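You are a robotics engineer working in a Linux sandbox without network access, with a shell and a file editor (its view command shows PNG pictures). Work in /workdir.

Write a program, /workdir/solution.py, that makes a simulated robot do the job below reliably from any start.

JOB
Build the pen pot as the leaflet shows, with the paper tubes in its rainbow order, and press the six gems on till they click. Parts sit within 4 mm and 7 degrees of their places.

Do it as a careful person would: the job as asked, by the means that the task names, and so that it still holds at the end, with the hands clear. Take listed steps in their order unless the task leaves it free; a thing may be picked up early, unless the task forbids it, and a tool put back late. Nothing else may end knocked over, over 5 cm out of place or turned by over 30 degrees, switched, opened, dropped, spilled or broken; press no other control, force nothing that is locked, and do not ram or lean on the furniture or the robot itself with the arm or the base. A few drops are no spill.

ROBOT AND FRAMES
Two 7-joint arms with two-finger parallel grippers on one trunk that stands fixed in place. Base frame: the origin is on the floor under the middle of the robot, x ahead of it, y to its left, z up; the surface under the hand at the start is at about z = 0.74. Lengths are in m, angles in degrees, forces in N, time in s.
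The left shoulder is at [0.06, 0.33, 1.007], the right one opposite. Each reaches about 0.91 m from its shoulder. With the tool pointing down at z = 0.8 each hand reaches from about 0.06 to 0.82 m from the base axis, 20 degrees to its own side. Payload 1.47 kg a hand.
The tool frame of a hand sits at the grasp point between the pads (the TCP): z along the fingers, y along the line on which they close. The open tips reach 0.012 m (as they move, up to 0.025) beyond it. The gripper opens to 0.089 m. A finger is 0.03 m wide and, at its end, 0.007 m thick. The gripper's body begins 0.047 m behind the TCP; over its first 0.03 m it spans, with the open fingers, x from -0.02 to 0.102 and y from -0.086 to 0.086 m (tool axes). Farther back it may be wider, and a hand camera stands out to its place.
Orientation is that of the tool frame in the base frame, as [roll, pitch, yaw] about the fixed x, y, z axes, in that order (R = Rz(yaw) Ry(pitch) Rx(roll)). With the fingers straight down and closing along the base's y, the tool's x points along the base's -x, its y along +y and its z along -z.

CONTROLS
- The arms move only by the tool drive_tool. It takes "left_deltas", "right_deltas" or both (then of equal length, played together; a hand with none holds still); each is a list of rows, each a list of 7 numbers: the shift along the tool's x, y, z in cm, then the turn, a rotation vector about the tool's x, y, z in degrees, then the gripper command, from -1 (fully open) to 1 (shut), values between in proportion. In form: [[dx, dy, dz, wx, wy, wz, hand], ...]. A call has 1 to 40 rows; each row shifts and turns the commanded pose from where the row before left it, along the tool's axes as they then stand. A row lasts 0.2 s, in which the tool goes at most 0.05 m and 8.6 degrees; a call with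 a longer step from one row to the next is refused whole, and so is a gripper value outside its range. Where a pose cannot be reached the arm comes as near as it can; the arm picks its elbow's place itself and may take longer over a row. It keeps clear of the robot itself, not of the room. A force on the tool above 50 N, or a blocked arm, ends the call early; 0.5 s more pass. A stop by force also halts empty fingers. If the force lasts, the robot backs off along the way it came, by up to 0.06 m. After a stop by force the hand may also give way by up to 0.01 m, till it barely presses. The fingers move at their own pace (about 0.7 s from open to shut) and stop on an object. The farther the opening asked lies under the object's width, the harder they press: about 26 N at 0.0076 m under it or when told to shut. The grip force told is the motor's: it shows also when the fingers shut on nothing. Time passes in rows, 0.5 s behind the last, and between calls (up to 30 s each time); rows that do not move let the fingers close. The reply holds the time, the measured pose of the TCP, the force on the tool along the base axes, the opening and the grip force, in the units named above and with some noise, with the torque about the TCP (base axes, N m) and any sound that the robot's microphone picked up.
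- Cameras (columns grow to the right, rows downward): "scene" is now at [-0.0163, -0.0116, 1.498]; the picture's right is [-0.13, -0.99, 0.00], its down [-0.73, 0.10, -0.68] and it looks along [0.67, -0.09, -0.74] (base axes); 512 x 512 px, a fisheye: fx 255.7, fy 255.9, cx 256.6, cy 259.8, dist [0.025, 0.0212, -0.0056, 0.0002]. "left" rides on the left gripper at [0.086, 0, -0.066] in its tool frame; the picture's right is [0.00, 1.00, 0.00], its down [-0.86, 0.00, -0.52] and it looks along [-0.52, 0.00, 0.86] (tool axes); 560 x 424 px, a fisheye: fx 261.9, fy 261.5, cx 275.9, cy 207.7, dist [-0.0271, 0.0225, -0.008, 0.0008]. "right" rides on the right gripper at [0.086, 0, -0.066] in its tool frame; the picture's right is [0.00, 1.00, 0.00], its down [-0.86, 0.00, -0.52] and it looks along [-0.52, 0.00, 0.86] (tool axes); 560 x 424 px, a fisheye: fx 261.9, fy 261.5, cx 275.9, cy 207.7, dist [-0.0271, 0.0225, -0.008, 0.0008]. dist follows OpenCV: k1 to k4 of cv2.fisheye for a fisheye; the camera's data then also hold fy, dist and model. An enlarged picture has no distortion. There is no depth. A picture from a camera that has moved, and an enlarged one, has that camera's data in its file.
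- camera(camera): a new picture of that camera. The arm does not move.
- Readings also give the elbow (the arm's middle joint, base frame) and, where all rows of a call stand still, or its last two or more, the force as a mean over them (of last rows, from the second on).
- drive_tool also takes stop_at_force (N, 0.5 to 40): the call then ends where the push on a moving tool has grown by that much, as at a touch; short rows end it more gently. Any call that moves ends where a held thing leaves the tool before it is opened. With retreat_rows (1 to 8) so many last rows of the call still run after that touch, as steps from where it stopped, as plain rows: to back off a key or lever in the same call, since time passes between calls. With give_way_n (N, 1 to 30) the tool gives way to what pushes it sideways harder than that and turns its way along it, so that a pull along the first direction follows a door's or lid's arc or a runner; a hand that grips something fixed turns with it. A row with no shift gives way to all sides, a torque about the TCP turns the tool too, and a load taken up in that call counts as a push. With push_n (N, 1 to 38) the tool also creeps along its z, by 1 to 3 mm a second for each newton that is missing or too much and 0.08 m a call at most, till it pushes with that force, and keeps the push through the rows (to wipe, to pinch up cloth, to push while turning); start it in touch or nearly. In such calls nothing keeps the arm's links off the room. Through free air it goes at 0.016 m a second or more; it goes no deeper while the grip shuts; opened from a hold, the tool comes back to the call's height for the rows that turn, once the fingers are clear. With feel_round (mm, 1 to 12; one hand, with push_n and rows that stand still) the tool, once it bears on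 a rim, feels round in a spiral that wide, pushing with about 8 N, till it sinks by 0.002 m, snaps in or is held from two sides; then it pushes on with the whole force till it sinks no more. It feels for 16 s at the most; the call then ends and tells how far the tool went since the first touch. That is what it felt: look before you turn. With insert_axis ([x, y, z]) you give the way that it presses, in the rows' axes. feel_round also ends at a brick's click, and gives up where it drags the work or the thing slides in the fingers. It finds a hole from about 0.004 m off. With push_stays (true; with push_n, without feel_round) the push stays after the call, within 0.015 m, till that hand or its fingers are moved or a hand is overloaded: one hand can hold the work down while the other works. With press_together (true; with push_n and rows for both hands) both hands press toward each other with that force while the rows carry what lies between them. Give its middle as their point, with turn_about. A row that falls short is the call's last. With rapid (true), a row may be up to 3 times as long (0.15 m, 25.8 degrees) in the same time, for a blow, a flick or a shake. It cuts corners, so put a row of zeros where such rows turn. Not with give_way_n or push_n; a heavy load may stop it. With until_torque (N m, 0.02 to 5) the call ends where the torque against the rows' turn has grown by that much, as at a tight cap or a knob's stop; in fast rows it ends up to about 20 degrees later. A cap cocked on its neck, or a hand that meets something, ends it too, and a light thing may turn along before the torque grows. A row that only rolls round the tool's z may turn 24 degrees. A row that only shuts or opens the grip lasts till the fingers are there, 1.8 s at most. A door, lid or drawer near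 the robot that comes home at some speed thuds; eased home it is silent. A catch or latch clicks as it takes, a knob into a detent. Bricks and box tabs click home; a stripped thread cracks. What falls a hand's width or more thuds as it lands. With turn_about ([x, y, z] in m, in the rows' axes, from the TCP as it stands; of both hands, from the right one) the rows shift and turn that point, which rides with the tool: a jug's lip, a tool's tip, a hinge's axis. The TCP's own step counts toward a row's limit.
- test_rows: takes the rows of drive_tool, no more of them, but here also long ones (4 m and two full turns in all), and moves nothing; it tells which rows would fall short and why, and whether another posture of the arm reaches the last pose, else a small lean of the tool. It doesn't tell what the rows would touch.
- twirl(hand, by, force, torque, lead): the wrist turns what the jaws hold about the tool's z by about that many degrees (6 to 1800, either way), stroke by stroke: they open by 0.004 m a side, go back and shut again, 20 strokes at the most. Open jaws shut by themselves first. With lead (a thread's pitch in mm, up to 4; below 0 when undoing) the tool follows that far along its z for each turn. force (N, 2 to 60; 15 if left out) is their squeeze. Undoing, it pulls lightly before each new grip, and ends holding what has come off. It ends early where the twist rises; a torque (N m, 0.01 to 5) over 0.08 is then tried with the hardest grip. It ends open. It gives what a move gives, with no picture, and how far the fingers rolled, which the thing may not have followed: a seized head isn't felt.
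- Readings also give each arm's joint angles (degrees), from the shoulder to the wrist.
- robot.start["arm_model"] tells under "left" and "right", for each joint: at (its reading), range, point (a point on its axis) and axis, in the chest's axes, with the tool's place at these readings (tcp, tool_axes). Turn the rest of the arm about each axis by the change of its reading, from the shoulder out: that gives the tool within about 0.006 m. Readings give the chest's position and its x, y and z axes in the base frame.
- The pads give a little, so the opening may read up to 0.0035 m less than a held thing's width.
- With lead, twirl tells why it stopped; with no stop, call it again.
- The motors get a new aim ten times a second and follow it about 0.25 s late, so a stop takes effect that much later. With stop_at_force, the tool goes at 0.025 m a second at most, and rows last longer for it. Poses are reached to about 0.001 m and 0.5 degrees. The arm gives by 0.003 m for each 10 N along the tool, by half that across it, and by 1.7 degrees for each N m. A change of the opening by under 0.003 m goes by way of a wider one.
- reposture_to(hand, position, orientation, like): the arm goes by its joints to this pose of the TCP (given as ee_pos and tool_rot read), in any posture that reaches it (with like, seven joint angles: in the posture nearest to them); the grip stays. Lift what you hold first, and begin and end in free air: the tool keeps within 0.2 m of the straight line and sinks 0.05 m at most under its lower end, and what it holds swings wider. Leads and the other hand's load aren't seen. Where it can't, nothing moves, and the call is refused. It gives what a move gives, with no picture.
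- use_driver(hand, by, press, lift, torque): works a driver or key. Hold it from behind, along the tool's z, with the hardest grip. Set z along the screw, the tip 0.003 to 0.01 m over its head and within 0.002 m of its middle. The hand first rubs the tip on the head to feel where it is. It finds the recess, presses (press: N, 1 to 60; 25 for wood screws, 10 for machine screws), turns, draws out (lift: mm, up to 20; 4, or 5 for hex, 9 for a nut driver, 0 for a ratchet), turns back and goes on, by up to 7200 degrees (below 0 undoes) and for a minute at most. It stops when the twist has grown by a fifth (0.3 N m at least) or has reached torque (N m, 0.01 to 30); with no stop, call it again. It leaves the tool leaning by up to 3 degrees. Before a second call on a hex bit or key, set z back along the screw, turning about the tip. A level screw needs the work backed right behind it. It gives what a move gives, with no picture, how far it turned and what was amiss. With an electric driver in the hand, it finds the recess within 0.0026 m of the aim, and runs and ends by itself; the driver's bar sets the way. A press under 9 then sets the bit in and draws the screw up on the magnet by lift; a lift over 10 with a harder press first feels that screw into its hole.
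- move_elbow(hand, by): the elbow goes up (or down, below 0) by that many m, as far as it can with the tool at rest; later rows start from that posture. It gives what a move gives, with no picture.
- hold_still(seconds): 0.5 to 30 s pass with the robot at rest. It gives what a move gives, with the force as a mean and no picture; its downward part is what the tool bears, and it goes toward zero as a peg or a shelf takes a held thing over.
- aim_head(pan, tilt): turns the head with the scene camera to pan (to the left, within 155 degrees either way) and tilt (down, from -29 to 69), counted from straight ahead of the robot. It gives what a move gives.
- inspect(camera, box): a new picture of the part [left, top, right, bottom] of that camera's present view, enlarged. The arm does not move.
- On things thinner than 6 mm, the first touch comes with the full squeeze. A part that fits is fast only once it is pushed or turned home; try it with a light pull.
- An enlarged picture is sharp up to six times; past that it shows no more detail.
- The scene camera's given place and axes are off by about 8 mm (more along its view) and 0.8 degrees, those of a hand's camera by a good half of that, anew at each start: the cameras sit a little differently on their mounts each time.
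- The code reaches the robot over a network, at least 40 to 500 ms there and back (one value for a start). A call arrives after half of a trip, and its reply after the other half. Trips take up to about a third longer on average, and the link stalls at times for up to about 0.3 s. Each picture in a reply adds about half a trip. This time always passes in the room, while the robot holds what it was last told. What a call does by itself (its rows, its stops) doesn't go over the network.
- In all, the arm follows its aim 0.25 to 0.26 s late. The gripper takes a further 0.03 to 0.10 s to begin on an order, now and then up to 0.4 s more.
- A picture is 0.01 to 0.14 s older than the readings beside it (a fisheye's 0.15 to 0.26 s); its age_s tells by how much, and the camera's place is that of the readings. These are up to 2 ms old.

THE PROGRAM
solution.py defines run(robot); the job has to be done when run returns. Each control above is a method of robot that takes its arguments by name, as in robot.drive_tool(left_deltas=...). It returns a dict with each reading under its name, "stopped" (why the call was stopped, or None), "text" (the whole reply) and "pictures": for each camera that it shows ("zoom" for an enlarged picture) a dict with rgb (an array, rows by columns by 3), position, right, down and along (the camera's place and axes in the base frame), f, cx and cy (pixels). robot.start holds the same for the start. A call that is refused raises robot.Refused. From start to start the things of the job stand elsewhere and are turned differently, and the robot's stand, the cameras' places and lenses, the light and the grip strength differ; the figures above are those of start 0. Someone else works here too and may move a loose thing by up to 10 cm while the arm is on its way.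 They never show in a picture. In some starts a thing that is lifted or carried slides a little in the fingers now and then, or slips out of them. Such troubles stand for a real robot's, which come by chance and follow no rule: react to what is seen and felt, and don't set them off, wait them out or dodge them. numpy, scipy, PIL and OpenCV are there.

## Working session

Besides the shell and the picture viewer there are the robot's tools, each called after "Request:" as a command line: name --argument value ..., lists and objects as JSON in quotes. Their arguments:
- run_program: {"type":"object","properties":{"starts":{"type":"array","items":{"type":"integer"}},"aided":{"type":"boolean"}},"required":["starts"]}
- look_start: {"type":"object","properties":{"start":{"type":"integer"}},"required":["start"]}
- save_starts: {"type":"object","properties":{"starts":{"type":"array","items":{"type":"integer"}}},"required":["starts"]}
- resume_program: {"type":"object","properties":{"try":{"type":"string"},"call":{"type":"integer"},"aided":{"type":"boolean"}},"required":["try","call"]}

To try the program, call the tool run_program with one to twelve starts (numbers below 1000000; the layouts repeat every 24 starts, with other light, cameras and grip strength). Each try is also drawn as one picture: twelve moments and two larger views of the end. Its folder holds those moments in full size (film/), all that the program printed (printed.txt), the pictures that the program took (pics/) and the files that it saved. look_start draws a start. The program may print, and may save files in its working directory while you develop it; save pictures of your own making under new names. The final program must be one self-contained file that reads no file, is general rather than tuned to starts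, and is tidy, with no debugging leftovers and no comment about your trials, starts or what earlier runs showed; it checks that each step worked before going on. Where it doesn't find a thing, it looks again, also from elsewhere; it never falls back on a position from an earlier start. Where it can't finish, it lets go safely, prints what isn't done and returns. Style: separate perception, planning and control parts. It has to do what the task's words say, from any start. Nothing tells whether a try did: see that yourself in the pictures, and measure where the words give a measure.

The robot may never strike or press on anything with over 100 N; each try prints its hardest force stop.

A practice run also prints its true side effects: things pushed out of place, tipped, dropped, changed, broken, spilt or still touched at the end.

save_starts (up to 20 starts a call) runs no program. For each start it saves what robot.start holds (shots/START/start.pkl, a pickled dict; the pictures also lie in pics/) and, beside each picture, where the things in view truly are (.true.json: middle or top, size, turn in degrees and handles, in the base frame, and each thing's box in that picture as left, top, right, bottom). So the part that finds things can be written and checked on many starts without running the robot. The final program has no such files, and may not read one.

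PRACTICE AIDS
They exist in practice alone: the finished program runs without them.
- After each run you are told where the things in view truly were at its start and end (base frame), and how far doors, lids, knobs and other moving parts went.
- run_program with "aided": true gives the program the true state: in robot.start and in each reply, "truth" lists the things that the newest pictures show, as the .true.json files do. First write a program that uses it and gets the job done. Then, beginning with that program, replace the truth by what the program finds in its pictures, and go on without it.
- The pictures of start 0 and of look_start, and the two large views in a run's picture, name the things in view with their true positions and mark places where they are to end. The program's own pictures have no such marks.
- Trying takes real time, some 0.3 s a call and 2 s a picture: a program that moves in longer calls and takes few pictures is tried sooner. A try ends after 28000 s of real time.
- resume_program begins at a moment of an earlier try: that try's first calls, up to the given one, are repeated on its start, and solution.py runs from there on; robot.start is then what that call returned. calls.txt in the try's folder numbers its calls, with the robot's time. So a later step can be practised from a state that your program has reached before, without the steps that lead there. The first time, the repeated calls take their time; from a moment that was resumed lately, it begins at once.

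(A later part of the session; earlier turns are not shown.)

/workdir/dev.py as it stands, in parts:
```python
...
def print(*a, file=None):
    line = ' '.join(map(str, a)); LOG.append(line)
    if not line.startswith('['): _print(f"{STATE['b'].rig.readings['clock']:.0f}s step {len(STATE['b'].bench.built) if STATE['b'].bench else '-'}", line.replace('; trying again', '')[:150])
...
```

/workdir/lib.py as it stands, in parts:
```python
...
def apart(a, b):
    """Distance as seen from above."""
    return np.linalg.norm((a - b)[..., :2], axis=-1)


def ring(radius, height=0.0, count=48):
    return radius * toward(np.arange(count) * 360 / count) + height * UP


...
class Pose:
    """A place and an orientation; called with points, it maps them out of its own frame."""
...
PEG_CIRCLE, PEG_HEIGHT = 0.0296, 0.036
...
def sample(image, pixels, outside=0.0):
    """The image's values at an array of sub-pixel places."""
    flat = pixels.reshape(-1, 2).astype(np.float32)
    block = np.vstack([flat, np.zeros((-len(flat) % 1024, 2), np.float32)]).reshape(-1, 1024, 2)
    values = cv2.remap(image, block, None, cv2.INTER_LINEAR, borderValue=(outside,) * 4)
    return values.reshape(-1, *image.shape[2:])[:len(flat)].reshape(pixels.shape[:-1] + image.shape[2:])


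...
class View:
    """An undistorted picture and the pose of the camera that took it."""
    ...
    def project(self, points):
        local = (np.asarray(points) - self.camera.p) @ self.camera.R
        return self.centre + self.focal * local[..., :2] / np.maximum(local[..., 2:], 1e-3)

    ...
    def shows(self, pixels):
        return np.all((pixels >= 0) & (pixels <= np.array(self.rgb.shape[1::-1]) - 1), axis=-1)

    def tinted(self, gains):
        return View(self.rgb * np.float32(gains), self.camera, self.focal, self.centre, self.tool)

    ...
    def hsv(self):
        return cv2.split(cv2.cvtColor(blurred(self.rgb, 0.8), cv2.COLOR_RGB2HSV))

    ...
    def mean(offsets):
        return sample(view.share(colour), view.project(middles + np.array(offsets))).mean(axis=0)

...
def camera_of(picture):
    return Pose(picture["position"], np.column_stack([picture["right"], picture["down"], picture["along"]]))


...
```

View /workdir/runs/037_start16/film.png

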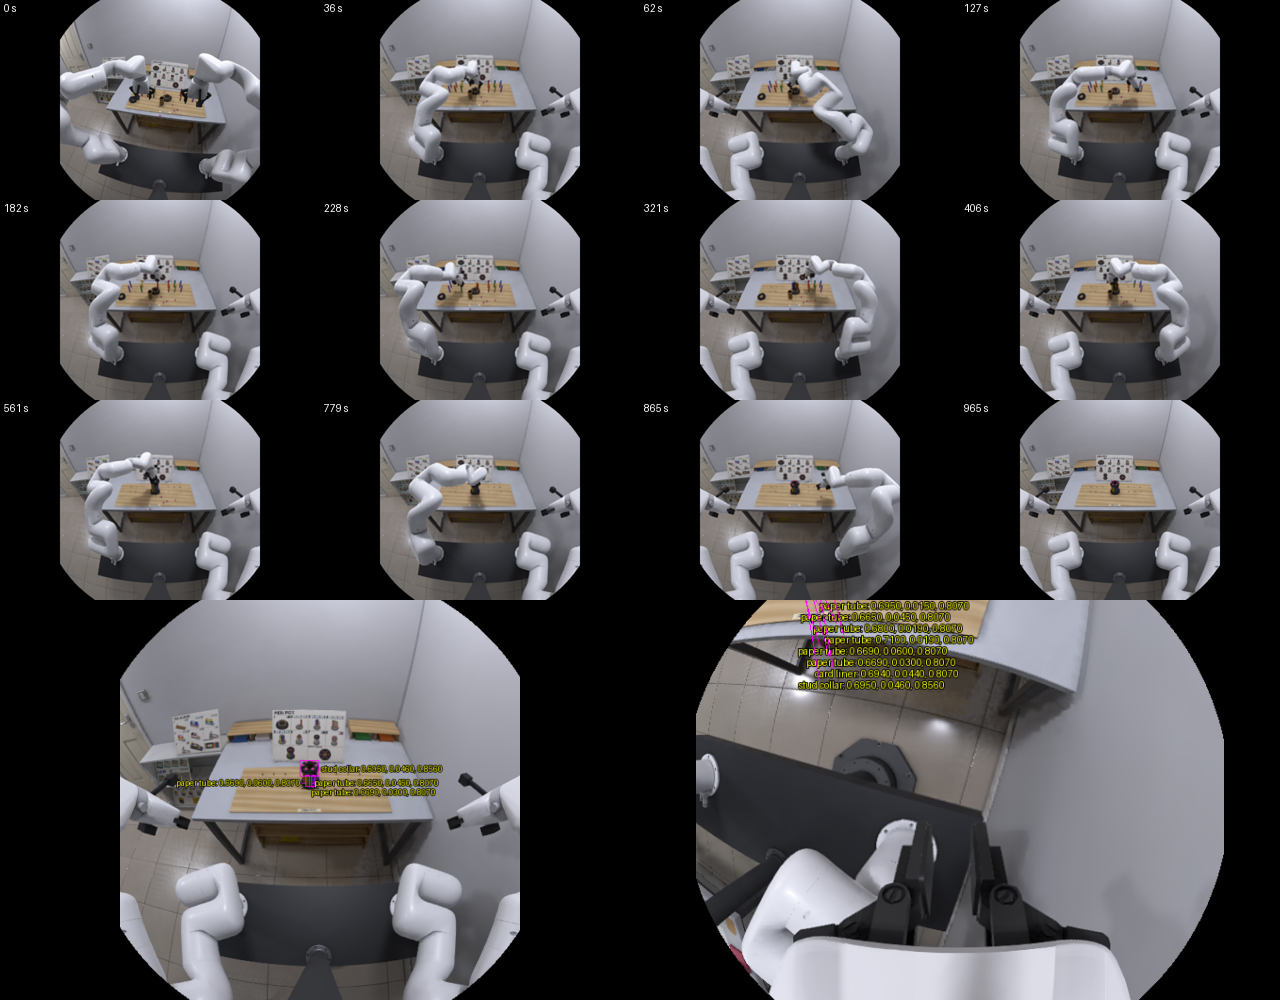

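```bash
cd /workdir && cat runs/037_start16/pics/$(ls runs/037_start16/pics | grep json | tail -1); echo; cat > fin.py <<'E'
import sys, json, glob, numpy as np, cv2
from lib import *
B={12:(.695,-.055),13:(.645,-.105),14:(.645,.045),15:(.645,-.105),16:(.695,.045),17:(.695,.045),18:(.595,.045),19:(.595,-.055),20:(.595,-.055),21:(.545,-.005),22:(.595,.095),23:(.695,.045)}
def load(f):
    d=json.load(open(f)); d=d.get('camera',d) if isinstance(d.get('camera'),dict) else d
    rgb=cv2.imread(f[:-5]+'.png')[...,::-1].astype(np.float32)
    return View(rgb,Pose(d['position'],np.column_stack([d['right'],d['down'],d['along']])),d['f'],(d['cx'],d['cy']))
def top(v,c,r,S=300):
    g=np.linspace(r,-r,S); X,Y=np.meshgrid(g,g,indexing='ij')
    return sample(v.rgb,v.project(c+np.stack([X,Y,0*X],-1)))
rings,gems=[],[]
for s,b in B.items():
    fs=sorted(glob.glob(f'runs/037_start{s}/pics/*_zoom.json'),key=lambda f:int(f.split('/')[-1].split('_')[0]))
    c=np.array([*b,.855]); R=G=None
    for f in fs:
        v=load(f)
        if v.camera.p[2]>1.35: continue
        t=v.tinted(1.0)
        if v.shows(v.project(c+ring(.036))).all() and apart(v.camera.p,c)<.15:
            sat=sample(v.hsv[1]*v.hsv[2],v.project(c+ring(PEG_CIRCLE,0,12)[:,None]+ring(.0056,0,12))).mean(1)
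            if np.sort(sat)[0]>18 and np.sort(sat)[3]>30: R=(f,v)
            G=(f,v)
    for L,x,z in((rings,R,.855),(gems,G,.869)):
        im=np.ascontiguousarray(top(x[1],np.array([*b,z]),.05).clip(0,255).astype(np.uint8)) if x else np.zeros((300,300,3),np.uint8)
        cv2.putText(im,f"{s} {x[0].split('/')[-1][:3] if x else '-'} of {fs[-1].split('/')[-1][:3]}",(4,16),0,.5,(255,255,0),1); L.append(im)
for n,L in(('rings',rings),('gems',gems)):
    cv2.imwrite(f'v/{n}.png',np.vstack([np.hstack(L[i:i+4]) for i in(0,4,8)])[...,::-1])
E
python fin.py
```

```text
{"position": [0.7188, -0.0198, 1.016], "right": [-0.7115, -0.7027, 0.0009], "down": [-0.6621, 0.6709, 0.3341], "along": [-0.2354, 0.2372, -0.9426], "f": 1512.4, "cx": 257.5, "cy": 110.5, "age_s": 0.154}
```

View /workdir/v/rings.png

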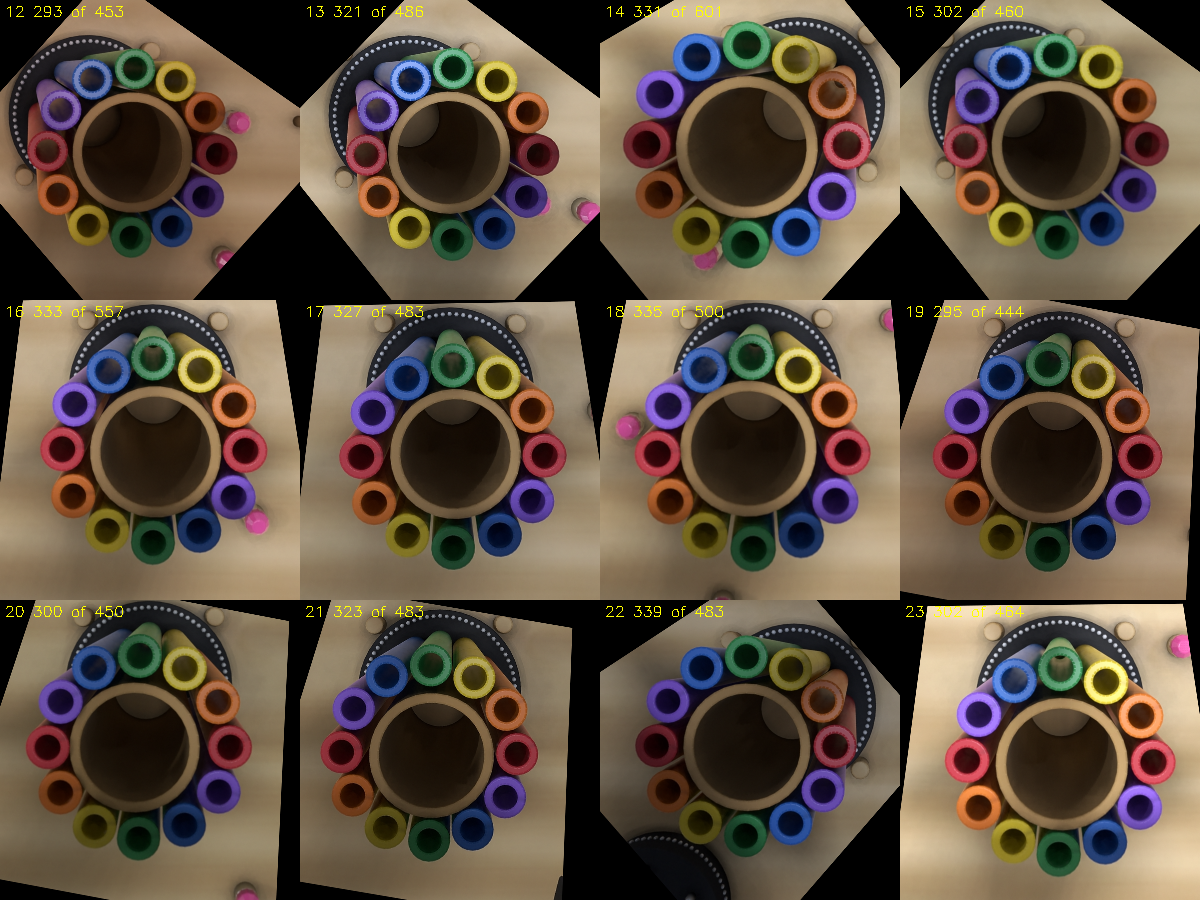

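View /workdir/v/gems.png

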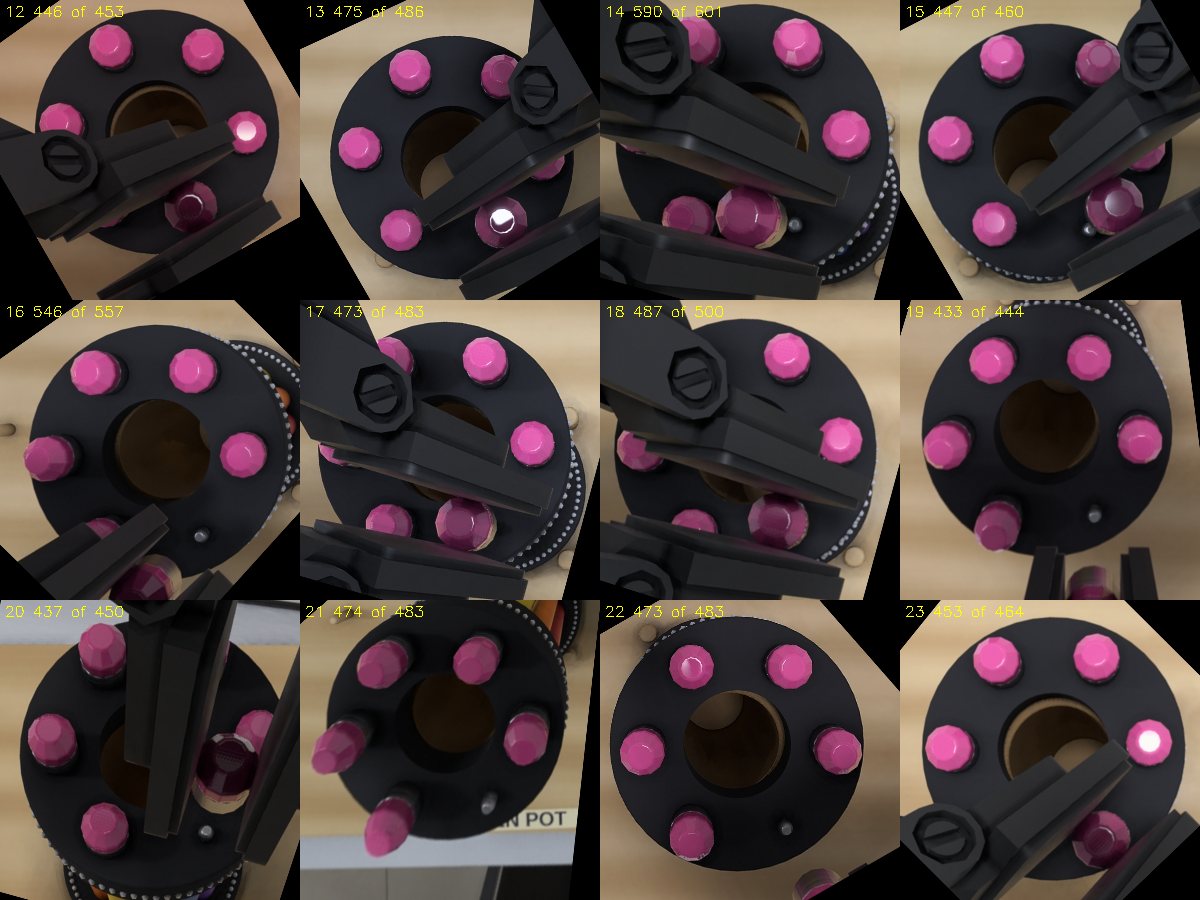

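```bash
cd /workdir && cat > fin2.py <<'E'
import glob, numpy as np, cv2
T=[]
for s in range(12,24):
    f=sorted(glob.glob(f'runs/037_start{s}/pics/*_zoom.png'),key=lambda f:int(f.split('/')[-1].split('_')[0]))[-1]
    a=cv2.resize(cv2.imread(f),(200,200),interpolation=cv2.INTER_AREA)
    e=cv2.imread(sorted(glob.glob(f'runs/037_start{s}/film/*.png'))[-1]); h,w=e.shape[:2]
    r=e.astype(int); m=(r[...,2]-r[...,1]>45)&(r[...,0]-r[...,1]>12); m[:int(.33*h)]=0; m[int(.6*h):]=0; m[:,:int(.35*w)]=0; m[:,int(.65*w):]=0
    y,x=np.median(np.argwhere(m),0).astype(int); k=int(.055*w)
    b=cv2.resize(e[y-k+k//3:y+k+k//3,x-k:x+k],(200,200),interpolation=cv2.INTER_CUBIC)
    cv2.putText(a,str(s),(4,16),0,.55,(0,255,255),1); T.append(np.hstack([a,b]))
print(e.shape)
cv2.imwrite('v/last.png',np.vstack([np.hstack(T[i:i+3]) for i in(0,3,6,9)]))
E
python fin2.py; grep -c . runs/037_start14/calls.txt; cmp runs/037_start14/solution.py solution.py && echo same file
```

```text
(400, 640, 3)
552
same file
```

View /workdir/v/last.png

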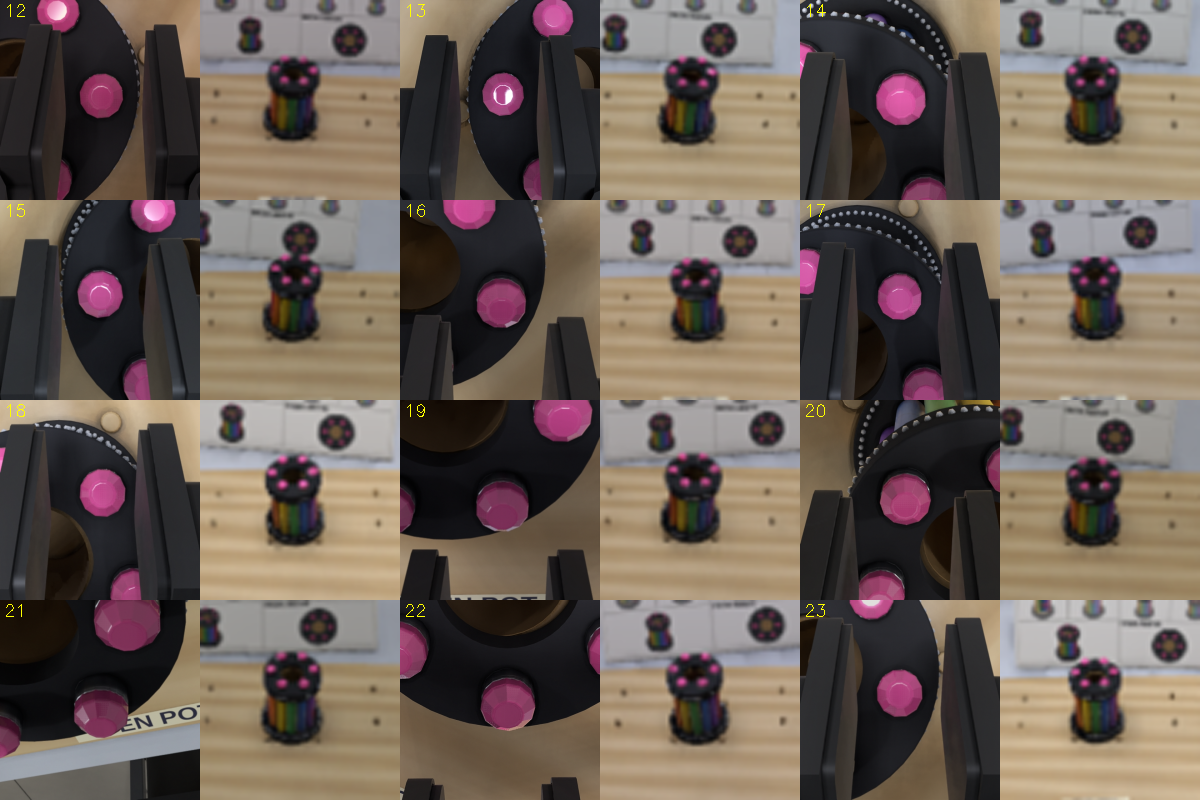

